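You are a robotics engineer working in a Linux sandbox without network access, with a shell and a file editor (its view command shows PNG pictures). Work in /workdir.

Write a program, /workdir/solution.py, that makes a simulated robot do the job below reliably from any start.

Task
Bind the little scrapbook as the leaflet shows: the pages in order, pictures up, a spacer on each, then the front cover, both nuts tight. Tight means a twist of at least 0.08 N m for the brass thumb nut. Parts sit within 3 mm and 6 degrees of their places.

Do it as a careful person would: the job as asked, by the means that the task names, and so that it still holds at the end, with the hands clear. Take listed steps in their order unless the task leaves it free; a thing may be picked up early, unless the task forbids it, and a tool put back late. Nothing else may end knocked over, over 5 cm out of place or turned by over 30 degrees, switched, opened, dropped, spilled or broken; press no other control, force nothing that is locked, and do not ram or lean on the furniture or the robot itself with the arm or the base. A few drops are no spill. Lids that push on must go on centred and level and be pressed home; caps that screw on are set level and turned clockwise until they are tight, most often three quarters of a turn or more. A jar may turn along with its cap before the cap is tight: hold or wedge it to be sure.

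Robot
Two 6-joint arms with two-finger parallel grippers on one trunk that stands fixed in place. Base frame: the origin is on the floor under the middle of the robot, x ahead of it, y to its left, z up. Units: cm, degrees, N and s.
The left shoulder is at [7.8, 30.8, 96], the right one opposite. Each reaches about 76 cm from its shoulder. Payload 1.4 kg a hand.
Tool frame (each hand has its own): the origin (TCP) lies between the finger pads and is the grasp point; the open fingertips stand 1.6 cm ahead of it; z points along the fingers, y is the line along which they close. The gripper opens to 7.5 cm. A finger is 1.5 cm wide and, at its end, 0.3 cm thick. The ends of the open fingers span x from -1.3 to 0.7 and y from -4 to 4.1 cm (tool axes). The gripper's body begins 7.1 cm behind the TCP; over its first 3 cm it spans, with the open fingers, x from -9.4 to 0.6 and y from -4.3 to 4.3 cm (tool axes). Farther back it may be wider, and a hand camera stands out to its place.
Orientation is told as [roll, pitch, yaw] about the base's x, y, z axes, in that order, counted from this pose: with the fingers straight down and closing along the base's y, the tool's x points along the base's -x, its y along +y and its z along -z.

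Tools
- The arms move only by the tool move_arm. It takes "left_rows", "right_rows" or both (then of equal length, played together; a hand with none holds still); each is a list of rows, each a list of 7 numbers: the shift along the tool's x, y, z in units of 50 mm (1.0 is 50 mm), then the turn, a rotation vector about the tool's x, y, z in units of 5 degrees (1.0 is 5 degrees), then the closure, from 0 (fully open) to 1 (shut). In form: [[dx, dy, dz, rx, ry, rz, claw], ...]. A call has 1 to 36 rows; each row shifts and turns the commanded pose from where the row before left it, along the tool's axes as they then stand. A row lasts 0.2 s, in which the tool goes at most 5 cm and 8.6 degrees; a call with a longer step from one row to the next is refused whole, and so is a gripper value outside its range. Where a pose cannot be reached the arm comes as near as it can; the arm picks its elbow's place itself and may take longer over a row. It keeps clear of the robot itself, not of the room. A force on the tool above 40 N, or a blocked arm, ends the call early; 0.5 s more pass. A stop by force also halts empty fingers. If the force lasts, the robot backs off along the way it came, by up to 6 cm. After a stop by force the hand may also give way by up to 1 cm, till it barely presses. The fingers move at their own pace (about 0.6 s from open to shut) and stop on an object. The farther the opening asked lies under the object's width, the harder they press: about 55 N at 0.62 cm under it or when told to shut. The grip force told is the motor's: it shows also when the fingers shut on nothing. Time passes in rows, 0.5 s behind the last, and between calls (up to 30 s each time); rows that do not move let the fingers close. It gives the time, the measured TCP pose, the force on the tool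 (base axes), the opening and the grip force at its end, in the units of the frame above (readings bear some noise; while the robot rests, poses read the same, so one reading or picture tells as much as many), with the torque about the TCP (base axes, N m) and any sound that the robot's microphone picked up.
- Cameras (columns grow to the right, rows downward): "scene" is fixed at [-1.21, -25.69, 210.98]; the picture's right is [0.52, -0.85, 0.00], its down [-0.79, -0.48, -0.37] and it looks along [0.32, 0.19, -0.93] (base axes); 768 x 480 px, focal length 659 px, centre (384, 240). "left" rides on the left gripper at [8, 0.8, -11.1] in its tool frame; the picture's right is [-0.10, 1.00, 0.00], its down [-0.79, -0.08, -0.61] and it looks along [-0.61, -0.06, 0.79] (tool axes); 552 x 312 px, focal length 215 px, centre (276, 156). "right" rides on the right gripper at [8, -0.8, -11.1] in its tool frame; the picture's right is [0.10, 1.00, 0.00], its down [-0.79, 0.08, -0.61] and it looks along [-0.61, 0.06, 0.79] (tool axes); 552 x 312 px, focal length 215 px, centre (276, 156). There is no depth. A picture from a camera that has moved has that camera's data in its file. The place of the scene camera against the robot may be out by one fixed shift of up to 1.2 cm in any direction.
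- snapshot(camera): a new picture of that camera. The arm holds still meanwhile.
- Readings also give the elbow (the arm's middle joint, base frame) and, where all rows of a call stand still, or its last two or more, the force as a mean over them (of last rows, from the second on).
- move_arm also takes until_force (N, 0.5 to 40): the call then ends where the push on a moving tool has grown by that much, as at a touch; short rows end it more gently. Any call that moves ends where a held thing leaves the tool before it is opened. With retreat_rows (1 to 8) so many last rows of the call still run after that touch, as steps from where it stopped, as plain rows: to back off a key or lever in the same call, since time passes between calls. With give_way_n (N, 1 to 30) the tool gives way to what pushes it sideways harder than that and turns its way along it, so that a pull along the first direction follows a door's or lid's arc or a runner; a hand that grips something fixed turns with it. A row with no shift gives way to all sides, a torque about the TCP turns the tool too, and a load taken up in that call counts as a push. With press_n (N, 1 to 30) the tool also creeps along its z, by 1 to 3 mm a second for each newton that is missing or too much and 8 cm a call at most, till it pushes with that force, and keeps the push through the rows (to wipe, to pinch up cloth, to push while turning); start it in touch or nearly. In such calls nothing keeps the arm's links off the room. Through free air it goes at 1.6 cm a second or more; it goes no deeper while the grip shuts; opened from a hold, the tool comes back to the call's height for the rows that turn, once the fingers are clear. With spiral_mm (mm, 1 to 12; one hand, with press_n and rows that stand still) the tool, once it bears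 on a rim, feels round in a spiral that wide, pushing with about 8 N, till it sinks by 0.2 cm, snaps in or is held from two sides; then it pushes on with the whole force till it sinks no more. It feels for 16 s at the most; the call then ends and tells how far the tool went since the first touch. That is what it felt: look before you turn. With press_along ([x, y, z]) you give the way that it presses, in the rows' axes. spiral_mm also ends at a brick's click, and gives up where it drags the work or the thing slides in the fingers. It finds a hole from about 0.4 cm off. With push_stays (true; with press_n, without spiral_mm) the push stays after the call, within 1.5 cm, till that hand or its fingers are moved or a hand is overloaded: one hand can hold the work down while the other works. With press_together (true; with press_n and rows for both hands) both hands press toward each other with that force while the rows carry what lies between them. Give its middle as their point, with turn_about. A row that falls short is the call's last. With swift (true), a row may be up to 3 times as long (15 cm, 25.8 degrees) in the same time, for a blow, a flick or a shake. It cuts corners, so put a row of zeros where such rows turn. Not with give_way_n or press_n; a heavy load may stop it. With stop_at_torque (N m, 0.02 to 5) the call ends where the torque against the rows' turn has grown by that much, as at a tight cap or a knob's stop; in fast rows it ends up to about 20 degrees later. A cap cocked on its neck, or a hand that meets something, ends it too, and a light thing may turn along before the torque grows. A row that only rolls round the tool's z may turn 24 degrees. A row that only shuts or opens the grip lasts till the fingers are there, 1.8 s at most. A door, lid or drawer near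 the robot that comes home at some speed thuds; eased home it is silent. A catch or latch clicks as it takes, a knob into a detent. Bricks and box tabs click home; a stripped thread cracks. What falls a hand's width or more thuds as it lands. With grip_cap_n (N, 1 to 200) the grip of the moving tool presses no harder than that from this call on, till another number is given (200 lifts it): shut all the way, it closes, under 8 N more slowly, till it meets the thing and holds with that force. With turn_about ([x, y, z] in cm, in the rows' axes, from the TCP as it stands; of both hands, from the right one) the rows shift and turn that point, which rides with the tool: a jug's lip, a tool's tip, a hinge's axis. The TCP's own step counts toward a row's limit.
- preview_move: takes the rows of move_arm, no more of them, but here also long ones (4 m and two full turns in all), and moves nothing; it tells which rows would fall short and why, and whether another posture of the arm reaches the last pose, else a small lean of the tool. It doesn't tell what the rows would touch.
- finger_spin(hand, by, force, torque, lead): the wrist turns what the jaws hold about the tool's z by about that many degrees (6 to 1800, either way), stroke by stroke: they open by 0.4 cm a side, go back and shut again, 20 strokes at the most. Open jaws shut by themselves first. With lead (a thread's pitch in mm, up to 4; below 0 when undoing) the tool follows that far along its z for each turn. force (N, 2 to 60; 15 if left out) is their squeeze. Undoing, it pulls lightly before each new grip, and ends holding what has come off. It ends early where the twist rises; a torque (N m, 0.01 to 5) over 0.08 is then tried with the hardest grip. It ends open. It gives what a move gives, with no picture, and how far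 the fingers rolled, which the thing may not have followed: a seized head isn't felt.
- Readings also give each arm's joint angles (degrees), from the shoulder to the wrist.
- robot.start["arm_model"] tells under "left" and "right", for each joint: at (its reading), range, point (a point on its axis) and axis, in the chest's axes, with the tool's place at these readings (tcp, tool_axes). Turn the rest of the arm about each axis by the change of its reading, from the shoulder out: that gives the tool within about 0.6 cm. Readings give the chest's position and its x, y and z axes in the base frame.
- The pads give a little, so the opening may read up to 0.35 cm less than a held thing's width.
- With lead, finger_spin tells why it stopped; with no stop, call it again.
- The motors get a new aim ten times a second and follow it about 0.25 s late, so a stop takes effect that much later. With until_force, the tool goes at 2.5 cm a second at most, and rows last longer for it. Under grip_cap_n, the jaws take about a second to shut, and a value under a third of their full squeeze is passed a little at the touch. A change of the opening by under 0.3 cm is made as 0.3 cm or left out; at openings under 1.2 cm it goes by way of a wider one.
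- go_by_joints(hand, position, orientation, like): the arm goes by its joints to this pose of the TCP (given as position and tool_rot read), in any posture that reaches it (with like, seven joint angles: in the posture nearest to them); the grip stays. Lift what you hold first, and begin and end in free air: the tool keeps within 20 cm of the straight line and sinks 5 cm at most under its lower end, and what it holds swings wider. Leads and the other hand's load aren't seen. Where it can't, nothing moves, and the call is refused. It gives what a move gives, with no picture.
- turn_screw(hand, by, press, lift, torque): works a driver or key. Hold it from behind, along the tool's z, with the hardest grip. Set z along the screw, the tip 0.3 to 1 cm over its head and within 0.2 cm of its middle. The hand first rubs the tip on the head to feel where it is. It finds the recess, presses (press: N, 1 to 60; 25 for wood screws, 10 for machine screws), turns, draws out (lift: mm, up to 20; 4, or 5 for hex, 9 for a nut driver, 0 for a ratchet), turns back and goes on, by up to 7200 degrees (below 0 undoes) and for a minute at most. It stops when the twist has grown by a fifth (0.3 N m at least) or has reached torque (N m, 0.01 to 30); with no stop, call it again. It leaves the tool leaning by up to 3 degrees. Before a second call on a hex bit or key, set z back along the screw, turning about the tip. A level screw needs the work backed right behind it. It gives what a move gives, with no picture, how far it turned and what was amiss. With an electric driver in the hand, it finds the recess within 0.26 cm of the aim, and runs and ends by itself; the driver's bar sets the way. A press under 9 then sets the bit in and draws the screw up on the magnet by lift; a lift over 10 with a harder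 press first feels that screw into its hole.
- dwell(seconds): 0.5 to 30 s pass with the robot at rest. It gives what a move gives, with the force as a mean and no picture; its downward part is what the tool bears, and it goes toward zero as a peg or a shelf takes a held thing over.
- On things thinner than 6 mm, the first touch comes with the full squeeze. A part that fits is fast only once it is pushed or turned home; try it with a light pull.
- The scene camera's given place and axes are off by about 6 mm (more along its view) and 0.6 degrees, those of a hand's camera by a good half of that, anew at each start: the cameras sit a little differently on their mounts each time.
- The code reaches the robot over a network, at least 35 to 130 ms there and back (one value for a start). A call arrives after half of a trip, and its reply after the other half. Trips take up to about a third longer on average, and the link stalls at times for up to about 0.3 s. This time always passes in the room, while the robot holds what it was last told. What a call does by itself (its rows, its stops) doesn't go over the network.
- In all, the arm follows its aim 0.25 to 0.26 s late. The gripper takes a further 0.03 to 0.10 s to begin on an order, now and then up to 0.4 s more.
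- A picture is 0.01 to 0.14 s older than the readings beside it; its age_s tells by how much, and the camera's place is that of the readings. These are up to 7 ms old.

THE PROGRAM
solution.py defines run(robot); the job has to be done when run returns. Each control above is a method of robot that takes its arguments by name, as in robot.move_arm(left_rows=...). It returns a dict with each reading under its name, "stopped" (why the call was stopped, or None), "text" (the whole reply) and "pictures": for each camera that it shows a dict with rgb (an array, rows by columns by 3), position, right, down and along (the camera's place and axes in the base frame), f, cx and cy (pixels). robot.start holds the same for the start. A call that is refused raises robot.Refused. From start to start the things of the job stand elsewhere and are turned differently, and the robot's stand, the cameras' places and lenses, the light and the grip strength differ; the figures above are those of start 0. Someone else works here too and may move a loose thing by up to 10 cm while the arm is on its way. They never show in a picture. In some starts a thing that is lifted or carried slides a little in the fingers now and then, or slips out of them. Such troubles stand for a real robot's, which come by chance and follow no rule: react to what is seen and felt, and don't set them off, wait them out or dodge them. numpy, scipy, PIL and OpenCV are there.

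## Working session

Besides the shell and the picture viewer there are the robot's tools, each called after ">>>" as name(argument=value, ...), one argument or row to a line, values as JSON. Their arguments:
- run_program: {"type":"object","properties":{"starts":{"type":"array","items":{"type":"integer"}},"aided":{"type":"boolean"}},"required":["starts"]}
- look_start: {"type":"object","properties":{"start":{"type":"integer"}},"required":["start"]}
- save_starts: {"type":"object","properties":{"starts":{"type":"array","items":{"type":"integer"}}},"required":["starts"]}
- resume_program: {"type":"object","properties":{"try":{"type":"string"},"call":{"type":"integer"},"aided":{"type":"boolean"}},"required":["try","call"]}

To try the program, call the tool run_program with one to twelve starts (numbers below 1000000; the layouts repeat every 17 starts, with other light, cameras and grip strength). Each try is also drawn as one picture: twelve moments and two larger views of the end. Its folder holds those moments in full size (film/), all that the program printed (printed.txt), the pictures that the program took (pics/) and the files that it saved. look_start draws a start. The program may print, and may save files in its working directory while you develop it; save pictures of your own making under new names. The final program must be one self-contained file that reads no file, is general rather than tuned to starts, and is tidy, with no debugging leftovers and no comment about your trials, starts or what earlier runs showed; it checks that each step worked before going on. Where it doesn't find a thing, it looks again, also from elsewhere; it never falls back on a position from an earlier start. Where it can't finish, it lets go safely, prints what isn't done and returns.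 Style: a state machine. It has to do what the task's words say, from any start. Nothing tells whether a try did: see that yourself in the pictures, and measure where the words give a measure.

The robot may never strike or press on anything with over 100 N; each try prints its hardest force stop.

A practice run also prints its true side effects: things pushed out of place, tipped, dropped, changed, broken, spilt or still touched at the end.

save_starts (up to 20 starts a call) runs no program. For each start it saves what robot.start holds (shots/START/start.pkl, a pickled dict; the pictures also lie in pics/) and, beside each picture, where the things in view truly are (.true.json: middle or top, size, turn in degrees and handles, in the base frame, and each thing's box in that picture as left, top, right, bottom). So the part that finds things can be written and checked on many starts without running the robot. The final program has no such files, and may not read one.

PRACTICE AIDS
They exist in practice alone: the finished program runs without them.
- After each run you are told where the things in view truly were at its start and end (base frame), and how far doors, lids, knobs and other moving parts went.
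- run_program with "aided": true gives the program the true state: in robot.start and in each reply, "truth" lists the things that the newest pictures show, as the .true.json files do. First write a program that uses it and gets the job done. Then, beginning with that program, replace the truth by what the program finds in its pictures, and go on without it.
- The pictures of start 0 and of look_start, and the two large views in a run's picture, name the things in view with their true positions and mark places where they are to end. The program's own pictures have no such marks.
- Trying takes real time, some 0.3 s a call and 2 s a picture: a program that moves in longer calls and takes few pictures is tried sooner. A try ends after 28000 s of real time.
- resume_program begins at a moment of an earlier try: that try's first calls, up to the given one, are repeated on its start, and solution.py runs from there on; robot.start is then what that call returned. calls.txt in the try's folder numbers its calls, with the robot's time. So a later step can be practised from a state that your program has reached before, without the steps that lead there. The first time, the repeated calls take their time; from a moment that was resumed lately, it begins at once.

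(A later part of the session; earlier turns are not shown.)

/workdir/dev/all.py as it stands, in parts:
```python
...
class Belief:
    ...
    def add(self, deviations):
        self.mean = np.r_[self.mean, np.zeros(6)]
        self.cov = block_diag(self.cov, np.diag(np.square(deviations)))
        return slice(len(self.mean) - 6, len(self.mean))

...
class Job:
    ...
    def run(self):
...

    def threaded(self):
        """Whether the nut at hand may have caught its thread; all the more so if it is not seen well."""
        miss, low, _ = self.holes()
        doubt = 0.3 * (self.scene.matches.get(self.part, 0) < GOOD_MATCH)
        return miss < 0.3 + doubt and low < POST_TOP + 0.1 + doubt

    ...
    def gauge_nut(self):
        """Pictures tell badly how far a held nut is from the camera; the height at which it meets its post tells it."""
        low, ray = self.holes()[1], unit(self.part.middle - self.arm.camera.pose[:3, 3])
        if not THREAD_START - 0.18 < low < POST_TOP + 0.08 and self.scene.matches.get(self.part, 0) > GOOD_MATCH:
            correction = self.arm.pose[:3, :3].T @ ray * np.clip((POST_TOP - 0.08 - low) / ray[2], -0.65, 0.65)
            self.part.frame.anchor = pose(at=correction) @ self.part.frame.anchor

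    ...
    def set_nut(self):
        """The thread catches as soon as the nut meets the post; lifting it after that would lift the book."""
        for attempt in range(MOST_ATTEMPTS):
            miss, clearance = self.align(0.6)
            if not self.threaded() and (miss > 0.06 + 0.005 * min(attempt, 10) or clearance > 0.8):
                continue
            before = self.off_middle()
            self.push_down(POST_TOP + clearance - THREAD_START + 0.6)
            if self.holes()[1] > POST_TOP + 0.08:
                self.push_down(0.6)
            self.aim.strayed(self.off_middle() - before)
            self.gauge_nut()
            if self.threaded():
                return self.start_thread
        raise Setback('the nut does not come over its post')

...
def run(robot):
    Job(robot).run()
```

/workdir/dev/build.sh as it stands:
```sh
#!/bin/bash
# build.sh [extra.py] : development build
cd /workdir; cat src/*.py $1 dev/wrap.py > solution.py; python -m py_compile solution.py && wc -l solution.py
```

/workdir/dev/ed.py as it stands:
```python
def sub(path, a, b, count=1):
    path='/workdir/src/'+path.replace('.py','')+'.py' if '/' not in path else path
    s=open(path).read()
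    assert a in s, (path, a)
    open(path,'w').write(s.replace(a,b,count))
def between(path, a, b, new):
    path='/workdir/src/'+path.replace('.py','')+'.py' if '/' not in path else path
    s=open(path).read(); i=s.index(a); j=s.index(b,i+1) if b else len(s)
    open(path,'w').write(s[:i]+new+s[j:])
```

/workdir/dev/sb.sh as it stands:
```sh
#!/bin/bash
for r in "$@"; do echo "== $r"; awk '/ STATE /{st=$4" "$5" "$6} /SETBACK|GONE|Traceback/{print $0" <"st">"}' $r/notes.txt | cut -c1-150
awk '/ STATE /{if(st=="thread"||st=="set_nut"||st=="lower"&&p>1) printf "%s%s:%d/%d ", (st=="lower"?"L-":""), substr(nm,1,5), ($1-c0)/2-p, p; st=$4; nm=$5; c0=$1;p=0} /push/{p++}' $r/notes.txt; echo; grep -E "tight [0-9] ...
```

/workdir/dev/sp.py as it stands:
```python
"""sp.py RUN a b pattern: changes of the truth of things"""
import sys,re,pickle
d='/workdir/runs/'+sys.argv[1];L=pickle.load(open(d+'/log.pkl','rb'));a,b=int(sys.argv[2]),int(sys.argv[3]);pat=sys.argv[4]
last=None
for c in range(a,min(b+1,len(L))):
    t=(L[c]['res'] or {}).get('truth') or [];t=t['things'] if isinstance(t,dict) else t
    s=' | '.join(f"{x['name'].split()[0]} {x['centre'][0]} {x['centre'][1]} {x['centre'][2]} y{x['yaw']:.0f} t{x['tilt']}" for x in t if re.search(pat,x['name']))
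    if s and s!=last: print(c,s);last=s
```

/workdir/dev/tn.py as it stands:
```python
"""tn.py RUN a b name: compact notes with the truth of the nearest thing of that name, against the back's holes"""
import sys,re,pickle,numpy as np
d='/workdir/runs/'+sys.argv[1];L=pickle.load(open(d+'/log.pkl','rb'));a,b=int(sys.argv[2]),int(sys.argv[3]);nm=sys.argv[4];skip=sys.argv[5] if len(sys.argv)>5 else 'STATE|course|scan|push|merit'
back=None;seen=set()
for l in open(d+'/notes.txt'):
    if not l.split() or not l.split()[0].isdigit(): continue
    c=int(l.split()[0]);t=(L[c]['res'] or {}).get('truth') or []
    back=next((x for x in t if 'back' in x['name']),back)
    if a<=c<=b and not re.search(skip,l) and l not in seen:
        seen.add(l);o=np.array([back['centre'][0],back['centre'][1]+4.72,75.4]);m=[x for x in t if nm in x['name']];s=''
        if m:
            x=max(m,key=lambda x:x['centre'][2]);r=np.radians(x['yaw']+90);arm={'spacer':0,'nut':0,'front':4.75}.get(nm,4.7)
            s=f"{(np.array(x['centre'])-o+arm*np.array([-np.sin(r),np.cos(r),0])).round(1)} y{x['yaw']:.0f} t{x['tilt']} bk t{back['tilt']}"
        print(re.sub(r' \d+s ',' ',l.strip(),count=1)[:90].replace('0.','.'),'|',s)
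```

```bash
cd /workdir && python3 - <<'E'
exec(open('/workdir/dev/ed.py').read())
sub('h_job','''    def threaded(self):''','''    def threaded(self, within=0.3):''')
sub('h_job','''        return miss < 0.3 + doubt and low''','''        return miss < within + doubt and low''')
sub('h_job','''            self.gauge_nut()
            if self.threaded():''','''            self.gauge_nut()
            if self.threaded(0.5):''')
E
f(){ awk -v a=$2 -v b=$3 '$1>=a && $1<=b' runs/$1/notes.txt | grep -vE "holes|scan|course" | cut -c1-130; }; f 032_start200037 578 596; python3 dev/sp.py 032_start200037 1 600 front | head -5; f 032_start200046 470 530;  python3 dev/sp.py 032_start200046 1 530 nut | cut -c1-120 | awk '{k=$3$4$9$10$11; if(k!=l)print; l=k}' | tail -12
```

```text
579 862s STATE check_seat spacer
580 862s released [0.04 0.01 2.14 0.26 -1.07 179.90] 0.91
580 862s STATE choose None
580 862s grip right carry [0.00 -0.52 1.48 -111.75 111.75 27.66] 5.80 7.50
580 862s STATE pick front cover
584 872s merit 0.69 0.79
584 872s FOUND front cover 1.00 [1.74 -16.44 0.05 -0.16 0.04 0.13] 0.12 18
584 872s SETBACK the front cover does not lie as it seemed to
584 872s STATE recover front cover
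588 878s STATE find front cover
590 881s STATE inspect front cover
590 881s STATE choose front cover
590 881s grip right carry [-0.00 -0.04 1.62 -120.90 -120.90 -12.81] 5.80 7.50
590 881s STATE pick front cover
593 887s merit 1.00 1.10
595 890s hover [0.11 0.22 -0.16] 1.00
1 scrapbook 56.2 -26.6 75.6 y-90 t0
471 771s STATE check_tight nut
473 772s tight 13
473 772s STATE choose None
474 777s grip right carry [-0.48 -0.27 1.98 -37.83 145.75 10.16] 1.63 4.03
474 777s STATE pick nut
477 781s merit 0.95 1.05
477 781s SETBACK the nut does not lie as it seemed to
477 781s STATE recover nut
481 785s STATE find nut
483 787s STATE inspect nut
483 787s STATE choose nut
483 787s grip right set_down [-0.18 0.65 -0.81 36.76 -27.78 100.97] 1.63 4.03
483 787s STATE pick nut
486 793s merit 1.00 1.10
488 796s hover [0.05 0.17 -0.05] 0.98
490 799s hover [-0.14 0.09 -0.15] 1.00
492 802s hover [-0.08 -0.00 -0.14] 1.00
494 804s down [-0.01 0.01 -0.01] 0.87
496 806s shut 1.52 36.80 [0.89 -45.21 -0.84 -179.72 0.02 -0.06] 0.85
498 808s lifted 1.52 [0.01 -0.06 0.11 0.18 0.24 -0.48] 0.80
498 808s STATE set_down nut
498 808s set down 16.47 [-10.24 -6.45 0.07 50.35 -120.91 -109.51]
507 826s STATE find nut
510 835s FOUND nut 0.95 [-10.65 -6.09 0.02 67.63 53.07 -9.53] 85.84 19
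510 835s FOUND nut 0.95 [-10.63 -6.08 0.03 83.76 22.54 23.84] 85.94 19
510 835s STATE inspect nut
513 843s STATE choose nut
513 843s grip right set_down [0.00 1.03 1.20 97.60 -97.69 45.31] 1.63 4.03
513 843s STATE pick nut
516 849s merit 0.93 0.98
516 849s SETBACK the nut does not lie as it seemed to
516 849s STATE recover nut
520 853s STATE find nut
522 857s STATE inspect nut
522 857s STATE choose nut
523 861s grip left set_down [0.00 -1.03 1.20 -97.47 -97.56 -45.46] 1.63 4.03
523 861s STATE pick nut
526 866s merit 0.98 1.03
528 869s hover [0.01 -0.08 0.14] 0.77
530 873s hover [0.05 -0.02 0.05] 0.82
379 brass 51.3 9.7 79.3 y-171 t0 | brass 50.4 -35.5 74.0 y5 t180
394 brass 51.4 9.7 79.2 y-52 t0 | brass 50.4 -35.5 74.0 y5 t180
439 brass 51.4 9.8 78.9 y128 t0 | brass 50.4 -35.5 74.0 y5 t180
440 brass 51.4 9.7 78.9 y128 t0 | brass 50.4 -35.5 74.0 y5 t180
464 brass 51.3 9.7 78.8 y-171 t0 | brass 50.4 -35.5 74.0 y5 t180
495 brass 51.3 9.7 78.8 y-171 t0 | brass 50.4 -35.4 74.0 y5 t180
497 brass 51.3 9.7 78.8 y-171 t0 | brass 49.8 -35.2 74.8 y5 t179
499 brass 51.3 9.7 78.8 y-171 t0 | brass 39.1 3.8 78.2 y-147 t100
500 brass 51.3 9.7 78.8 y-171 t0 | brass 39.0 3.7 78.0 y-147 t100
501 brass 51.3 9.7 78.8 y-171 t0 | brass 39.3 3.4 76.4 y-147 t101
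505 brass 51.3 9.7 78.8 y-171 t0 | brass 39.4 3.4 76.5 y-147 t101
506 brass 51.3 9.7 78.8 y-171 t0 | brass 39.2 3.1 75.2 y-151 t90
```

```bash
cd /workdir && cat > dev/x.py <<'E'
RESUME = ('032_start200031', 349)
def experiment(job):
    job.todo = job.todo[:1]; job.setbacks = 0; job.state = job.choose
    job.run()
E
dev/build.sh dev/x.py; cp -r src old/src_ctx9a
```

```text
2129 solution.py
```

>>> resume_program(
  try="032_start200031",
  call=349,
  aided=true,
)

```text
start 200031: the program ran to its end; ended at 596 s after 74 calls; force stops 0; side effects: none; picture: runs/034_start200031/film.png
truly, at the start (base frame, cm): blue scrapbook page middle [42.0, 10.0, 75.7], turned -90.0 degrees; grey spacer strip middle [41.5, -18.5, 75.5], turned -90.0 degrees; yellow scrapbook page middle [51.2, 24.5, 75.7], turned -90.0 degrees; grey spacer strip middle [41.5, -24.0, 75.5], turned -90.0 degrees; green scrapbook page middle [51.2, 10.0, 75.7], turned -90.0 degrees; grey spacer strip middle [41.5, -29.5, 75.5], turned -90.0 degrees; pink scrapbook page middle [42.0, 24.5, 75.7], turned -90.0 degrees; grey spacer strip middle [41.5, -35.0, 75.5], turned -90.0 degrees; scrapbook front middle [51.2, -21.6, 75.6], turned -90.0 degrees; brass thumb nut middle [49.8, -34.8, 74.9], turned 103.0 degrees; brass thumb nut middle [49.5, -39.1, 74.9], turned 71.0 degrees; green craft board middle [47.0, -5.0, 74.6], turned -90.0 degrees; scrapbook back middle [49.5, -5.1, 77.1], turned -90.0 degrees
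truly, at the end (base frame, cm): blue scrapbook page middle [49.5, -5.0, 76.1], turned -90.0 degrees; grey spacer strip middle [49.4, -0.3, 76.1], turned -90.0 degrees; yellow scrapbook page middle [49.5, -5.0, 76.6], turned -89.0 degrees; grey spacer strip middle [49.5, -0.3, 76.7], turned 90.0 degrees; green scrapbook page middle [51.2, 10.0, 75.7], turned -90.0 degrees; grey spacer strip middle [41.5, -29.5, 75.5], turned -90.0 degrees; pink scrapbook page middle [42.0, 24.5, 75.7], turned -90.0 degrees; grey spacer strip middle [41.5, -35.0, 75.5], turned -90.0 degrees; scrapbook front middle [51.2, -21.6, 75.6], turned -90.0 degrees; brass thumb nut middle [49.8, -34.8, 74.9], turned 103.0 degrees; brass thumb nut middle [49.5, -39.1, 74.9], turned 71.0 degrees; orange t-shirt middle [61.1, 53.7, 77.3], its own corners (two of the hem, then the upper outer ends) [[53.8, 53.7, 73.6], [61.0, 55.1, 73.6], [66.4, 44.4, 73.6], [56.2, 62.1, 73.6]], the middle of its top edge [69.0, 52.7, 74.2], 19% lying open; green craft board middle [47.0, -5.0, 74.6], turned -90.0 degrees; scrapbook back middle [49.5, -5.0, 77.1], turned -90.0 degrees
The scrapbook is bound.
real 109 sim 595.6 calls 75 todo 0 setbacks 2
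```

```bash
cd /workdir && grep -vE "scan|course" runs/034_start200031/notes.txt | cut -c1-110 | sed 's/0\././g' | head -70
```

```text
349 0s STATE choose spacer
350 488s grip right set_down [-.45 -.00 1.65 -.00 159.82 .00] 1.70 4.10
350 488s STATE pick spacer
353 492s merit .79 .89
353 492s FOUND spacer .90 [-.01 -1.51 1.50 -11.17 -.33 -.34] 11.20 11
355 496s hover [.12 .13 .07] .89
357 498s down [.17 .14 -.40] .91
359 500s down [.17 .14 -.39] .90
361 501s down [.16 .14 -.38] .91
363 504s FOLLOWED spacer .28 .89 [.08 -.57 .00 .00 -.01 .01]
363 504s shut 1.63 12.40 [.17 -2.01 1.40 .82 .29 .19] .89
363 504s holes [.10 -2.05 1.38] .02 .89 6.40
365 506s lifted 1.63 [-.10 -.03 .37 -.72 1.28 -.33] .78
365 506s STATE set_down spacer
365 506s set down .46 [-8.00 -18.20 .16 .72 -1.10 .33]
367 510s SETBACK the right hand has lost its hold
367 510s STATE recover spacer
371 513s STATE find spacer
373 515s FOUND spacer .79 [-3.26 -4.97 1.07 8.95 34.26 1.12] 35.33 11
373 515s FOUND spacer .88 [-3.17 -4.88 .87 8.01 34.07 1.94] 34.91 11
373 515s STATE inspect spacer
378 527s FOLLOWED spacer .54 .74 [.22 .24 -.21 -.01 .04 -.01]
378 527s STATE choose spacer
378 527s SETBACK no hand can reach for the spacer
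378 527s STATE recover spacer
382 531s STATE find spacer
385 538s FOUND spacer 1.00 [-1.85 -5.04 1.01 14.85 .73 -1.34] 14.90 11
385 538s FOUND spacer 1.00 [-2.00 -5.13 1.15 4.71 6.44 -.54] 7.95 11
385 538s STATE inspect spacer
390 550s STATE choose spacer
391 554s grip right carry [-.00 -.39 1.87 -116.46 116.46 2.44] 5.60 7.50
391 554s STATE pick spacer
394 559s merit 1.00 1.10
396 562s hover [-.11 .01 -.11] .96
398 564s down [-.07 .03 -.16] .96
400 565s down [-.06 .03 -.13] .98
402 568s shut 5.56 15.50 [-1.89 -5.22 1.45 -1.09 .29 -1.32] .78
402 568s holes [-1.61 -5.19 1.43] .02 .78 3.20
404 569s lifted 5.56 [.03 .02 .10 .84 -.89 .75] .85
404 569s STATE carry spacer
407 572s STATE thread spacer
409 575s holes [.10 -.14 3.86] .01 .90 .40
411 578s holes [.02 .07 3.76] .01 .84 .50
413 582s holes [.02 .01 4.11] .01 .75 .70
415 585s holes [.08 .05 3.72] .01 .84 .90
415 585s push 1.11 [.00 .00 .00]
417 586s holes [-.02 .04 2.71] .01 .83 .70
417 586s STATE lower spacer
417 586s holes [-.02 .04 2.71] .01 .83 .70
417 586s push 1.01 [.02 -.04 -.00]
419 588s holes [.05 .06 2.59] .01 .79 6.00
421 591s STATE check_seat spacer
422 591s holes [.08 .01 1.08] .03 .94 -1.40
422 591s released [.08 .01 1.08 -.12 -.48 .48] .94
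422 591s STATE choose None
422 591s STATE finish None
```

```bash
cd /workdir && echo > dev/x.py && dev/build.sh dev/x.py
```

```text
2126 solution.py
```

>>> run_program(
  starts=[200031,200036,200037,200039,200040,200041,200045,200051],
  aided=true,
)

```text
start 200031: the program ran to its end; ended at 1149 s after 677 calls; force stops 0; side effects: none; picture: runs/035_start200031/film.png
truly, at the start (base frame, cm): blue scrapbook page middle [42.0, 10.0, 75.7], turned -90.0 degrees; grey spacer strip middle [41.5, -18.5, 75.5], turned -90.0 degrees; yellow scrapbook page middle [51.2, 24.5, 75.7], turned -90.0 degrees; grey spacer strip middle [41.5, -24.0, 75.5], turned -90.0 degrees; green scrapbook page middle [51.2, 10.0, 75.7], turned -90.0 degrees; grey spacer strip middle [41.5, -29.5, 75.5], turned -90.0 degrees; pink scrapbook page middle [42.0, 24.5, 75.7], turned -90.0 degrees; grey spacer strip middle [41.5, -35.0, 75.5], turned -90.0 degrees; scrapbook front middle [51.2, -21.6, 75.6], turned -90.0 degrees; brass thumb nut middle [49.8, -34.8, 74.9], turned 103.0 degrees; brass thumb nut middle [49.5, -39.1, 74.9], turned 71.0 degrees; green craft board middle [47.0, -5.0, 74.6], turned -90.0 degrees; scrapbook back middle [49.5, -5.1, 77.1], turned -90.0 degrees
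truly, at the end (base frame, cm): blue scrapbook page middle [49.5, -5.0, 76.0], turned -90.0 degrees; grey spacer strip middle [49.5, -0.3, 76.1], turned -91.0 degrees; yellow scrapbook page middle [49.4, -5.0, 76.5], turned -90.0 degrees; grey spacer strip middle [49.4, -0.3, 76.6], turned -90.0 degrees; green scrapbook page middle [49.4, -5.0, 77.0], turned -91.0 degrees; grey spacer strip middle [49.4, -0.3, 77.1], turned -91.0 degrees; pink scrapbook page middle [49.4, -5.0, 77.6], turned -91.0 degrees; grey spacer strip middle [49.4, -0.3, 77.6], turned -89.0 degrees; scrapbook front middle [49.4, -5.1, 78.0], turned -89.0 degrees; brass thumb nut middle [51.2, -0.3, 78.8], turned 88.0 degrees; brass thumb nut middle [47.6, -0.3, 78.8], turned 164.0 degrees; orange t-shirt middle [61.1, 53.7, 77.3], its own corners (two of the hem, then the upper outer ends) [[53.8, 53.7, 73.6], [61.0, 55.1, 73.6], [66.4, 44.4, 73.6], [56.2, 62.1, 73.6]], the middle of its top edge [69.0, 52.7, 74.2], 19% lying open; green craft board middle [47.0, -5.0, 74.6], turned -90.0 degrees; scrapbook back middle [49.4, -5.0, 77.1], turned -90.0 degrees
The scrapbook is bound.
real 1718 sim 1149.4 calls 678 todo 0 setbacks 2

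start 200036: the program ran to its end; ended at 1133 s after 667 calls; force stops 0; side effects: none; picture: runs/035_start200036/film.png
truly, at the start (base frame, cm): blue scrapbook page middle [42.0, 5.0, 75.7], turned -90.0 degrees; grey spacer strip middle [41.5, -23.5, 75.5], turned -90.0 degrees; yellow scrapbook page middle [51.2, 19.5, 75.7], turned -90.0 degrees; grey spacer strip middle [41.5, -29.0, 75.5], turned -90.0 degrees; green scrapbook page middle [51.2, 5.0, 75.7], turned -90.0 degrees; grey spacer strip middle [41.5, -34.5, 75.5], turned -90.0 degrees; pink scrapbook page middle [42.0, 19.5, 75.7], turned -90.0 degrees; grey spacer strip middle [41.5, -40.0, 75.5], turned -90.0 degrees; scrapbook front middle [51.2, -26.6, 75.6], turned -90.0 degrees; brass thumb nut middle [49.3, -35.9, 74.9], turned 92.0 degrees; brass thumb nut middle [49.5, -45.9, 74.9], turned -95.0 degrees; green craft board middle [47.0, -10.0, 74.6], turned -90.0 degrees; scrapbook back middle [49.5, -10.1, 77.1], turned -90.0 degrees
truly, at the end (base frame, cm): blue scrapbook page middle [49.5, -10.0, 76.0], turned -91.0 degrees; grey spacer strip middle [49.5, -5.3, 76.1], turned -91.0 degrees; yellow scrapbook page middle [49.4, -9.9, 76.5], turned -90.0 degrees; grey spacer strip middle [49.4, -5.3, 76.6], turned -90.0 degrees; green scrapbook page middle [49.4, -10.0, 77.0], turned -90.0 degrees; grey spacer strip middle [49.4, -5.3, 77.7], turned -89.0 degrees; pink scrapbook page middle [49.5, -10.0, 77.6], turned -89.0 degrees; grey spacer strip middle [49.4, -5.3, 77.1], turned 90.0 degrees; scrapbook front middle [49.4, -10.0, 78.0], turned -90.0 degrees; brass thumb nut middle [51.3, -5.3, 78.8], turned 175.0 degrees; brass thumb nut middle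 [47.7, -5.3, 78.8], turned 3.0 degrees; green craft board middle [47.0, -10.0, 74.6], turned -90.0 degrees; scrapbook back middle [49.5, -10.0, 77.1], turned -90.0 degrees; orange t-shirt middle [61.1, 48.7, 77.3], its own corners (two of the hem, then the upper outer ends) [[53.8, 48.7, 73.6], [61.0, 50.1, 73.6], [66.4, 39.4, 73.6], [56.2, 57.1, 73.6]], the middle of its top edge [69.0, 47.7, 74.2], 19% lying open
The scrapbook is bound.
real 1422 sim 1133.3 calls 668 todo 0 setbacks 7

start 200037: the program ran to its end; ended at 1533 s after 906 calls; force stops 0; side effects: none; picture: runs/035_start200037/film.png
truly, at the start (base frame, cm): blue scrapbook page middle [47.0, 5.0, 75.7], turned -90.0 degrees; grey spacer strip middle [46.5, -23.5, 75.5], turned -90.0 degrees; yellow scrapbook page middle [56.2, 19.5, 75.7], turned -90.0 degrees; grey spacer strip middle [46.5, -29.0, 75.5], turned -90.0 degrees; green scrapbook page middle [56.2, 5.0, 75.7], turned -90.0 degrees; grey spacer strip middle [46.5, -34.5, 75.5], turned -90.0 degrees; pink scrapbook page middle [47.0, 19.5, 75.7], turned -90.0 degrees; grey spacer strip middle [46.5, -40.0, 75.5], turned -90.0 degrees; scrapbook front middle [56.2, -26.6, 75.6], turned -90.0 degrees; brass thumb nut middle [56.2, -37.5, 74.9], turned -90.0 degrees; brass thumb nut middle [56.2, -42.5, 74.9], turned -90.0 degrees; green craft board middle [52.0, -10.0, 74.6], turned -90.0 degrees; scrapbook back middle [54.5, -10.1, 77.1], turned -90.0 degrees
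truly, at the end (base frame, cm): blue scrapbook page middle [54.5, -9.9, 76.0], turned -89.0 degrees; grey spacer strip middle [54.6, -5.2, 76.1], turned -89.0 degrees; yellow scrapbook page middle [54.5, -9.9, 76.5], turned -90.0 degrees; grey spacer strip middle [54.5, -5.2, 76.6], turned 90.0 degrees; green scrapbook page middle [54.5, -9.9, 77.1], turned -91.0 degrees; grey spacer strip middle [54.6, -5.2, 77.1], turned -89.0 degrees; pink scrapbook page middle [54.5, -9.9, 77.6], turned -90.0 degrees; grey spacer strip middle [54.6, -5.3, 77.7], turned 91.0 degrees; scrapbook front middle [54.5, -9.9, 78.0], turned -90.0 degrees; brass thumb nut middle [56.3, -5.3, 78.8], turned -58.0 degrees; brass thumb nut middle [52.7, -5.3, 78.8], turned -28.0 degrees; green craft board middle [52.1, -10.0, 74.6], turned -90.0 degrees; scrapbook back middle [54.5, -10.0, 77.1], turned -90.0 degrees; orange t-shirt middle [66.1, 48.7, 77.3], its own corners (two of the hem, then the upper outer ends) [[58.8, 48.7, 73.6], [66.0, 50.1, 73.6], [71.4, 39.3, 73.6], [61.2, 57.1, 73.6]], the middle of its top edge [74.0, 47.7, 74.2], 19% lying open
The scrapbook is bound.
real 2146 sim 1533.0 calls 907 todo 0 setbacks 5

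start 200039: the program ran to its end; ended at 1099 s after 574 calls; force stops 0; side effects: none; picture: runs/035_start200039/film.png
truly, at the start (base frame, cm): blue scrapbook page middle [42.0, 0.0, 75.7], turned -90.0 degrees; grey spacer strip middle [41.5, -28.5, 75.5], turned -90.0 degrees; yellow scrapbook page middle [51.2, 14.5, 75.7], turned -90.0 degrees; grey spacer strip middle [41.5, -34.0, 75.5], turned -90.0 degrees; green scrapbook page middle [51.2, 0.0, 75.7], turned -90.0 degrees; grey spacer strip middle [41.5, -39.5, 75.5], turned -90.0 degrees; pink scrapbook page middle [42.0, 14.5, 75.7], turned -90.0 degrees; grey spacer strip middle [41.5, -45.0, 75.5], turned -90.0 degrees; scrapbook front middle [51.2, -31.6, 75.6], turned -90.0 degrees; brass thumb nut middle [49.3, -40.8, 74.9], turned 96.0 degrees; brass thumb nut middle [51.1, -45.8, 74.9], turned 92.0 degrees; green craft board middle [47.0, -15.0, 74.6], turned -90.0 degrees; scrapbook back middle [49.5, -15.1, 77.1], turned -90.0 degrees; orange t-shirt middle [61.1, 43.7, 77.3], its own corners (two of the hem, then the upper outer ends) [[53.8, 43.7, 73.6], [61.0, 45.1, 73.6], [66.4, 34.4, 73.6], [56.2, 52.1, 73.6]], the middle of its top edge [69.0, 42.7, 74.2], 19% lying open; folded teal t-shirt middle [49.3, 73.2, 76.6], turned -89.0 degrees; folded grey t-shirt middle [49.2, 73.5, 74.5], turned -91.0 degrees
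truly, at the end (base frame, cm): blue scrapbook page middle [49.5, -15.0, 76.0], turned -90.0 degrees; grey spacer strip middle [49.5, -10.3, 76.1], turned 90.0 degrees; yellow scrapbook page middle [49.5, -15.0, 76.5], turned -90.0 degrees; grey spacer strip middle [49.5, -10.3, 76.6], turned 90.0 degrees; green scrapbook page middle [49.5, -15.0, 77.0], turned -90.0 degrees; grey spacer strip middle [49.5, -10.3, 77.1], turned 90.0 degrees; pink scrapbook page middle [49.4, -15.0, 77.6], turned -90.0 degrees; grey spacer strip middle [49.5, -10.2, 77.7], turned 89.0 degrees; scrapbook front middle [49.4, -14.9, 78.0], turned -90.0 degrees; brass thumb nut middle [51.2, -10.2, 78.8], turned 179.0 degrees; brass thumb nut middle [47.6, -10.2, 78.8], turned 178.0 degrees; green craft board middle [47.0, -15.0, 74.6], turned -90.0 degrees; scrapbook back middle [49.4, -15.0, 77.1], turned -90.0 degrees; orange t-shirt middle [61.1, 43.7, 77.3], its own corners (two of the hem, then the upper outer ends) [[53.8, 43.7, 73.6], [61.0, 45.1, 73.6], [66.4, 34.4, 73.6], [56.2, 52.1, 73.6]], the middle of its top edge [69.0, 42.7, 74.2], 19% lying open; folded teal t-shirt middle [49.3, 73.2, 76.6], turned -89.0 degrees
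The scrapbook is bound.
real 1382 sim 1098.8 calls 575 todo 0 setbacks 4

start 200040: the program ran to its end; ended at 1297 s after 813 calls; force stops 0; side effects: none; picture: runs/035_start200040/film.png
truly, at the start (base frame, cm): blue scrapbook page middle [47.0, 10.0, 75.7], turned -90.0 degrees; grey spacer strip middle [46.5, -18.5, 75.5], turned -90.0 degrees; yellow scrapbook page middle [56.2, 24.5, 75.7], turned -90.0 degrees; grey spacer strip middle [46.5, -24.0, 75.5], turned -90.0 degrees; green scrapbook page middle [56.2, 10.0, 75.7], turned -90.0 degrees; grey spacer strip middle [46.5, -29.5, 75.5], turned -90.0 degrees; pink scrapbook page middle [47.0, 24.5, 75.7], turned -90.0 degrees; grey spacer strip middle [46.5, -35.0, 75.5], turned -90.0 degrees; scrapbook front middle [56.2, -21.6, 75.6], turned -90.0 degrees; brass thumb nut middle [58.1, -39.3, 74.9], turned -33.0 degrees; brass thumb nut middle [57.1, -44.4, 74.0], turned 48.0 degrees; green craft board middle [52.0, -5.0, 74.6], turned -90.0 degrees; scrapbook back middle [54.5, -5.1, 77.1], turned -90.0 degrees
truly, at the end (base frame, cm): blue scrapbook page middle [54.5, -4.9, 76.0], turned -90.0 degrees; grey spacer strip middle [54.4, -0.3, 76.1], turned -90.0 degrees; yellow scrapbook page middle [54.5, -4.9, 76.5], turned -90.0 degrees; grey spacer strip middle [54.5, -0.2, 76.6], turned -90.0 degrees; green scrapbook page middle [54.5, -4.9, 77.0], turned -90.0 degrees; grey spacer strip middle [54.5, -0.2, 77.1], turned -90.0 degrees; pink scrapbook page middle [54.5, -4.9, 77.6], turned -91.0 degrees; grey spacer strip middle [54.5, -0.2, 77.7], turned 89.0 degrees; scrapbook front middle [54.5, -5.0, 78.0], turned -90.0 degrees; brass thumb nut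 middle [56.3, -0.2, 78.8], turned 8.0 degrees; brass thumb nut middle [52.7, -0.2, 78.8], turned -148.0 degrees; orange t-shirt middle [66.1, 53.7, 77.3], its own corners (two of the hem, then the upper outer ends) [[58.8, 53.7, 73.6], [66.0, 55.1, 73.6], [71.4, 44.3, 73.6], [61.2, 62.1, 73.6]], the middle of its top edge [74.0, 52.7, 74.2], 19% lying open; green craft board middle [52.1, -5.0, 74.6], turned -90.0 degrees; scrapbook back middle [54.5, -5.0, 77.1], turned -90.0 degrees
The scrapbook is bound.
real 1797 sim 1296.6 calls 814 todo 0 setbacks 2

start 200041: the program ran to its end; ended at 1200 s after 678 calls; force stops 0; side effects: none; picture: runs/035_start200041/film.png
truly, at the start (base frame, cm): blue scrapbook page middle [42.0, 10.0, 75.7], turned -90.0 degrees; grey spacer strip middle [41.5, -18.5, 75.5], turned -90.0 degrees; yellow scrapbook page middle [51.2, 24.5, 75.7], turned -90.0 degrees; grey spacer strip middle [41.5, -24.0, 75.5], turned -90.0 degrees; green scrapbook page middle [51.2, 10.0, 75.7], turned -90.0 degrees; grey spacer strip middle [41.5, -29.5, 75.5], turned -90.0 degrees; pink scrapbook page middle [42.0, 24.5, 75.7], turned -90.0 degrees; grey spacer strip middle [41.5, -35.0, 75.5], turned -90.0 degrees; scrapbook front middle [51.2, -21.6, 75.6], turned -90.0 degrees; brass thumb nut middle [51.2, -32.5, 74.9], turned -90.0 degrees; brass thumb nut middle [51.2, -37.5, 74.9], turned -90.0 degrees; green craft board middle [47.0, -5.0, 74.6], turned -90.0 degrees; scrapbook back middle [49.5, -5.1, 77.1], turned -90.0 degrees
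truly, at the end (base frame, cm): blue scrapbook page middle [49.5, -5.0, 76.0], turned -89.0 degrees; grey spacer strip middle [49.4, -0.3, 76.1], turned -89.0 degrees; yellow scrapbook page middle [49.5, -5.0, 76.5], turned -90.0 degrees; grey spacer strip middle [49.4, -0.3, 76.6], turned -90.0 degrees; green scrapbook page middle [49.5, -5.0, 77.0], turned -90.0 degrees; grey spacer strip middle [49.5, -0.4, 77.1], turned 91.0 degrees; pink scrapbook page middle [49.5, -5.0, 77.6], turned -89.0 degrees; grey spacer strip middle [49.5, -0.3, 77.7], turned 91.0 degrees; scrapbook front middle [49.5, -5.0, 78.0], turned -90.0 degrees; brass thumb nut middle [51.3, -0.3, 78.8], turned -59.0 degrees; brass thumb nut middle [47.7, -0.3, 78.8], turned 9.0 degrees; green craft board middle [47.0, -5.0, 74.6], turned -90.0 degrees; orange t-shirt middle [61.1, 53.7, 77.3], its own corners (two of the hem, then the upper outer ends) [[53.8, 53.7, 73.6], [61.0, 55.1, 73.6], [66.4, 44.4, 73.6], [56.2, 62.1, 73.6]], the middle of its top edge [69.0, 52.7, 74.2], 19% lying open; scrapbook back middle [49.5, -5.1, 77.1], turned -89.0 degrees
The scrapbook is bound.
real 1666 sim 1200.1 calls 679 todo 0 setbacks 4

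start 200045: the program ran to its end; ended at 1095 s after 611 calls; force stops 0; side effects: none; picture: runs/035_start200045/film.png
truly, at the start (base frame, cm): blue scrapbook page middle [42.0, 20.0, 75.7], turned -90.0 degrees; grey spacer strip middle [41.5, -8.5, 75.5], turned -90.0 degrees; yellow scrapbook page middle [51.2, 34.5, 75.7], turned -90.0 degrees; grey spacer strip middle [41.5, -14.0, 75.5], turned -90.0 degrees; green scrapbook page middle [51.2, 20.0, 75.7], turned -90.0 degrees; grey spacer strip middle [41.5, -19.5, 75.5], turned -90.0 degrees; pink scrapbook page middle [42.0, 34.5, 75.7], turned -90.0 degrees; grey spacer strip middle [41.5, -25.0, 75.5], turned -90.0 degrees; scrapbook front middle [51.2, -11.6, 75.6], turned -90.0 degrees; brass thumb nut middle [53.0, -25.9, 74.9], turned -46.0 degrees; brass thumb nut middle [52.3, -32.6, 74.9], turned -14.0 degrees; green craft board middle [47.0, 5.0, 74.6], turned -90.0 degrees; scrapbook back middle [49.5, 4.9, 77.1], turned -90.0 degrees
truly, at the end (base frame, cm): blue scrapbook page middle [49.5, 5.0, 76.0], turned -90.0 degrees; grey spacer strip middle [49.5, 9.7, 76.1], turned -90.0 degrees; yellow scrapbook page middle [49.6, 5.0, 76.5], turned -90.0 degrees; grey spacer strip middle [49.5, 9.7, 76.6], turned -89.0 degrees; green scrapbook page middle [49.6, 5.0, 77.0], turned -90.0 degrees; grey spacer strip middle [49.5, 9.7, 77.1], turned -90.0 degrees; pink scrapbook page middle [49.6, 5.0, 77.6], turned -90.0 degrees; scrapbook front middle [49.5, 5.0, 78.0], turned -90.0 degrees; brass thumb nut middle [51.3, 9.7, 78.8], turned 4.0 degrees; brass thumb nut middle [47.7, 9.7, 78.8], turned 27.0 degrees; green craft board middle [47.0, 5.0, 74.6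], turned -90.0 degrees; scrapbook back middle [49.5, 5.0, 77.1], turned -90.0 degrees
The scrapbook is bound.
real 1451 sim 1095.0 calls 612 todo 0 setbacks 1

start 200051: the program ran to its end; ended at 969 s after 543 calls; force stops 0; side effects: none; picture: runs/035_start200051/film.png
truly, at the start (base frame, cm): blue scrapbook page middle [32.0, 20.0, 75.7], turned -90.0 degrees; grey spacer strip middle [31.5, -8.5, 75.5], turned -90.0 degrees; yellow scrapbook page middle [41.2, 34.5, 75.7], turned -90.0 degrees; grey spacer strip middle [31.5, -14.0, 75.5], turned -90.0 degrees; green scrapbook page middle [41.2, 20.0, 75.7], turned -90.0 degrees; grey spacer strip middle [31.5, -19.5, 75.5], turned -90.0 degrees; pink scrapbook page middle [32.0, 34.5, 75.7], turned -90.0 degrees; grey spacer strip middle [31.5, -25.0, 75.5], turned -90.0 degrees; scrapbook front middle [41.2, -11.6, 75.6], turned -90.0 degrees; brass thumb nut middle [41.2, -22.5, 74.9], turned -90.0 degrees; brass thumb nut middle [42.7, -30.7, 74.9], turned -43.0 degrees; scrapbook back middle [39.5, 4.9, 77.1], turned -90.0 degrees; green craft board middle [37.0, 5.0, 74.6], turned -90.0 degrees
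truly, at the end (base frame, cm): blue scrapbook page middle [39.4, 4.9, 76.0], turned -90.0 degrees; yellow scrapbook page middle [39.5, 4.9, 76.5], turned -90.0 degrees; green scrapbook page middle [39.4, 5.0, 77.0], turned -90.0 degrees; pink scrapbook page middle [39.5, 5.0, 77.6], turned -89.0 degrees; scrapbook front middle [39.5, 5.0, 78.0], turned -90.0 degrees; brass thumb nut middle [41.3, 9.7, 78.8], turned 0.0 degrees; brass thumb nut middle [37.7, 9.7, 78.8], turned 53.0 degrees; orange t-shirt middle [51.1, 63.7, 77.3], its own corners (two of the hem, then the upper outer ends) [[43.8, 63.7, 73.6], [51.0, 65.1, 73.6], [56.4, 54.4, 73.6], [46.2, 72.1, 73.6]], the middle of its top edge [59.0, 62.8, 74.2], 19% lying open; scrapbook back middle [39.5, 4.9, 77.1], turned -90.0 degrees; green craft board middle [37.0, 5.0, 74.6], turned -90.0 degrees
The scrapbook is bound.
real 1259 sim 969.0 calls 544 todo 0 setbacks 0
```

```bash
cd /workdir && cp -r src old/src_ctx9b; dev/sb.sh runs/035_*; for r in 200045 200051; do python3 dev/sp.py 035_start$r 1 700 'spacer' | tail -1 | cut -c1-200; python3 - <<E
import pickle
L=pickle.load(open('/workdir/runs/035_start$r/log.pkl','rb'));s=set()
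for e in L[250:]:
    for x in ((e['res'] or {}).get('truth') or []):
        if 'spacer' in x['name'] and x['centre'][2]<78: s.add((round(x['centre'][1]),x['centre'][2]))
print(sorted(s))
E
done
```

```text
== runs/035_start200031
91 134s SETBACK the spacer does not lie on the stack <check_seat spacer >
305 424s SETBACK the spacer does not lie on the stack <check_seat spacer >
blue:4/2 space:7/2 yello:1/1 space:7/2 green:4/1 space:3/1 pink:3/1 space:5/2 space:7/4 front:11/4 nut:4/1 nut:4/1 
tight 18;tight 12;tight 1;pinch 5.74;
== runs/035_start200036
75 111s SETBACK the spacer does not lie on the stack <check_seat spacer >
100 147s SETBACK the fingers did not close on the spacer <pick spacer >
109 160s SETBACK the spacer does not lie as it seemed to <pick spacer >
124 189s SETBACK the spacer does not lie as it seemed to <pick spacer >
131 197s SETBACK the spacer does not lie on the stack <check_seat spacer >
194 281s SETBACK the spacer does not lie on the stack <check_seat spacer >
347 493s SETBACK the spacer does not lie on the stack <check_seat spacer >
blue:4/1 space:1/1 yello:2/1 space:2/1 green:3/1 space:3/1 pink:5/2 space:6/2 front:4/1 nut:4/1 nut:3/1 
tight 13;tight 12;tight 1;pinch 5.76;
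== runs/035_start200037
225 352s SETBACK the green page does not lie on the stack <check_seat green page>
245 389s SETBACK the fingers did not close on the green page <pick green page>
376 590s SETBACK the pink page does not go on the posts <thread pink page>
453 703s SETBACK the pink page does not go on the posts <thread pink page>
502 773s SETBACK the pink page has tipped in the fingers <thread pink page>
blue:2/1 space:6/2 yello:7/3 space:8/3 green:14/3 space:6/2 pink:24/11 pink:24/11 pink:13/8 pink:2/1 space:1/1 front:9/2 nut:6/1 nut:4/1 
tight 21;tight 16;tight 1;pinch 5.71;
== runs/035_start200039
80 145s SETBACK the spacer is not seen in the hand <thread spacer >
98 165s SETBACK the spacer does not lie on the stack <check_seat spacer >
119 195s SETBACK the fingers did not close on the spacer <pick spacer >
370 595s SETBACK the nut is not seen in the hand <pick nut >
blue:5/1 space:3/0 space:2/1 yello:4/3 space:2/1 green:2/1 space:5/2 pink:7/2 space:3/1 front:2/1 nut:5/1 nut:2/1 
tight 12;tight 13;tight 1;pinch 5.74;
== runs/035_start200040
73 115s SETBACK the spacer does not lie on the stack <check_seat spacer >
292 410s SETBACK the spacer does not go on the posts <thread spacer >
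blue:2/1 space:2/2 yello:4/1 space:7/4 green:3/2 space:24/13 space:18/11 pink:5/2 space:7/3 front:12/11 nut:1/1 nut:2/1 
tight 23;tight 17;tight 1;pinch 5.78;
== runs/035_start200041
75 112s SETBACK the spacer does not lie on the stack <check_seat spacer >
193 270s SETBACK the green page does not lie on the stack <check_seat green page>
377 552s SETBACK the nut is not on its post <reach_nut nut >
388 570s GONE nut 0.00 [4.11 0.86 0.41 0.59 -2.92 -0.50] <inspect nut >
392 585s SETBACK the nut does not lie as it seemed to <pick nut >
blue:2/1 space:3/2 yello:3/1 space:3/3 green:3/1 space:2/2 pink:2/1 space:5/1 front:3/1 nut:5/2 nut:1/1 nut:2/1 
tight 15;tight 13;tight 1;pinch 5.75;
== runs/035_start200045
60 97s SETBACK the hand does not come down where it should <pick spacer >
blue:4/2 space:5/1 yello:5/1 space:8/3 green:3/1 space:3/1 pink:2/1 space:4/1 front:3/1 nut:4/1 nut:6/1 
tight 13;tight 13;tight 1;pinch 5.76;
== runs/035_start200051
blue:3/1 space:9/1 yello:3/1 space:2/1 green:5/1 space:3/2 pink:4/1 space:2/1 front:3/1 nut:1/1 nut:1/1 
tight 13;tight 13;tight 1;pinch 5.72;
608 grey 49.5 9.7 76.1 y-90 t0 | grey 49.5 9.7 76.6 y-89 t0 | grey 49.5 9.7 77.1 y-90 t0 | grey 49.5 9.7 77.7 y-90 t0
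[(-25, 75.5), (-25, 76.9), (10, 76.1), (10, 76.2), (10, 76.6), (10, 76.7), (10, 77.1), (10, 77.2), (10, 77.6), (10, 77.7)]
540 grey 39.5 9.6 76.6 y-90 t0 | grey 39.5 9.6 76.1 y-90 t0 | grey 39.5 9.7 77.1 y-91 t0 | grey 39.4 9.7 77.7 y-91 t0
[(10, 76.1), (10, 76.2), (10, 76.3), (10, 76.6), (10, 76.7), (10, 76.8), (10, 77.1), (10, 77.2), (10, 77.3), (10, 77.4), (10, 77.6), (10, 77.7), (10, 77.9)]
```

```bash
cd /workdir && t(){ echo "== $1"; python3 dev/tn.py 035_start$1 $2 $3 $4 'course|scan|merit|STATE' | sed 's/ bk t0//; s/holes //' | cut -c1-120; }; t 200031 82 99 spacer; t 200036 66 82 spacer; t 200040 64 80 spacer; t 200041 66 82 spacer; t 200036 185 200 spacer
```

```text
== 200031
82 [.12 .09 3.43] .03 .78 4.40 | [0.1 0.1 3.6] y-90 t2
82 aim [.10 .06 .00] [.02 .00 .03] | [0.1 0.1 3.6] y-90 t2
84 [-.02 .04 3.68] .02 .80 .40 | [-0.1 -0.   3.8] y-90 t2
84 push 1.07 [.00 .00 .00] | [-0.1 -0.   3.8] y-90 t2
86 [-.05 .08 2.89] .00 .87 .90 | [-0.1  0.1  3. ] y-90 t2
86 push 1.69 [.05 -.08 -.00] | [-0.1  0.1  3. ] y-90 t2
88 [-.05 .10 2.61] .00 .90 6.20 | [-0.1  0.1  2.8] y-90 t2
91 SETBACK the spacer does not lie on the stack | [-0.1  0.1  2.7] y-90 t4
97 FOUND spacer .96 [-.03 .14 2.51 -3.08 .09 -.10] 3.18 11 | [-0.1  0.1  2.7] y-90 t4
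97 [-.03 .14 2.51] .01 .96 .60 | [-0.1  0.1  2.7] y-90 t4
97 grip right carry [.00 -.48 1.52 -114.53 114.53 23.49] 5.60 7.50 | [-0.1  0.1  2.7] y-90 t4
== 200036
68 [.01 -.05 4.03] .01 .93 .70 | [ 0.  -0.1  4.2] y-90 t0
68 push 1.42 [.00 .00 .00] | [ 0.  -0.1  4.2] y-90 t0
70 [.03 .03 2.84] .02 .83 1.90 | [ 0. -0.  3.] y-90 t0
70 push 1.63 [-.03 -.03 -.00] | [ 0. -0.  3.] y-90 t0
72 [.08 .08 2.54] .04 .90 9.60 | [0.1 0.1 2.7] y-90 t1
75 FOLLOWED spacer .55 .66 [-.06 -.10 -.09 .02 .01 .01] | [0.1 0.1 2.7] y-90 t0
75 SETBACK the spacer does not lie on the stack | [0.1 0.1 2.7] y-90 t0
81 FOUND spacer 1.00 [.02 .01 2.68 -.26 .19 -.14] .35 11 | [0.1 0.1 2.7] y-90 t0
81 [.02 .01 2.68] .01 1.00 -.90 | [0.1 0.1 2.7] y-90 t0
81 grip right carry [.00 -.22 1.58 -122.97 122.97 8.92] 5.60 7.50 | [0.1 0.1 2.7] y-90 t0
== 200040
64 [-.00 .06 3.90] .19 .97 .50 | [-0.1  0.1  4. ] y-89 t3
64 push 1.21 [.00 .00 .00] | [-0.1  0.1  4. ] y-89 t3
66 [-.00 .13 3.35] .20 .94 5.10 | [0.  0.1 3.5] y-89 t3
66 push .60 [.00 .00 .00] | [0.  0.1 3.5] y-89 t3
68 [.04 .13 2.85] .21 .28 4.50 | [0.  0.1 3.2] y-90 t20
68 push 1.55 [-.04 -.13 -.00] | [0.  0.1 3.2] y-90 t20
70 [.07 .12 2.67] .20 .31 9.10 | [0.  0.1 3.1] y-91 t18
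73 FOLLOWED spacer .67 .89 [.03 .07 -.10 .05 .00 .01] | [ 0.1 -0.   2.7] y-89 t0
73 SETBACK the spacer does not lie on the stack | [ 0.1 -0.   2.7] y-89 t0
79 FOUND spacer 1.00 [.10 .01 2.58 .01 -.41 .65] .43 11 | [ 0.1 -0.   2.7] y-89 t0
79 [.10 .01 2.58] .03 1.00 .30 | [ 0.1 -0.   2.7] y-89 t0
80 grip left carry [-.00 .61 1.39 106.67 106.67 -34.62] 5.60 7.50 | [ 0.1 -0.   2.7] y-89 t0
== 200041
66 [.13 .06 4.08] .02 .97 -.60 | [ 0.  -0.   4.2] y-90 t1
68 [.09 -.02 4.07] .01 .97 .80 | [-0.1 -0.   4.2] y-90 t1
68 push 1.47 [.00 .00 .00] | [-0.1 -0.   4.2] y-90 t1
70 [.07 .01 2.71] .02 .94 1.30 | [0.  0.1 2.9] y-90 t1
70 push 1.50 [-.07 -.01 -.00] | [0.  0.1 2.9] y-90 t1
72 [.10 .06 2.58] .04 .93 7.90 | [ 0.  -0.   2.7] y-90 t1
75 FOLLOWED spacer .56 .68 [.12 -.35 .11 .00 .01 -.02] | [ 0.1 -0.   2.7] y-90 t0
75 SETBACK the spacer does not lie on the stack | [ 0.1 -0.   2.7] y-90 t0
81 FOLLOWED front cover .57 1.00 [.03 .27 -.18 -.04 -.00 -.03] | [ 0.1 -0.   2.7] y-90 t0
81 FOUND spacer .97 [.12 .07 2.50 .18 -.08 -.08] .16 11 | [ 0.1 -0.   2.7] y-90 t0
81 [.12 .07 2.50] .00 .97 .00 | [ 0.1 -0.   2.7] y-90 t0
81 grip right carry [-.00 -.39 1.55 -116.47 116.47 2.41] 5.60 7.50 | [ 0.1 -0.   2.7] y-90 t0
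== 200036
185 [.04 -.17 4.12] .01 .83 .10 | [ 0.  -0.1  4.3] y-89 t0
187 [-.01 -.03 3.89] .00 .79 -.10 | [-0.1 -0.   4. ] y-89 t0
187 push 1.29 [.00 .00 .00] | [-0.1 -0.   4. ] y-89 t0
189 [-.05 -.03 2.65] .01 .91 1.00 | [-0.1 -0.   2.8] y-89 t0
189 push .95 [.05 .03 -.00] | [-0.1 -0.   2.8] y-89 t0
191 [-.09 -.04 2.59] .01 .94 5.70 | [-0.1 -0.   2.7] y-89 t0
194 FOLLOWED spacer .24 .82 [.13 1.06 .17 .16 .01 .02] | [-0.1 -0.   2.7] y-89 t0
194 [.13 1.06 1.27] .03 .82 -.50 | [-0.1 -0.   2.7] y-89 t0
194 SETBACK the spacer does not lie on the stack | [-0.1 -0.   2.7] y-89 t0
200 FOUND spacer .98 [.03 .02 2.42 .82 -.98 .18] 1.28 9 | [-0.1 -0.   2.7] y-89 t0
200 [.03 .02 2.42] .06 .98 -.40 | [-0.1 -0.   2.7] y-89 t0
200 grip right carry [-.00 -.19 1.58 -123.56 123.56 7.77] 5.60 7.50 | [-0.1 -0.   2.7] y-89 t0
```

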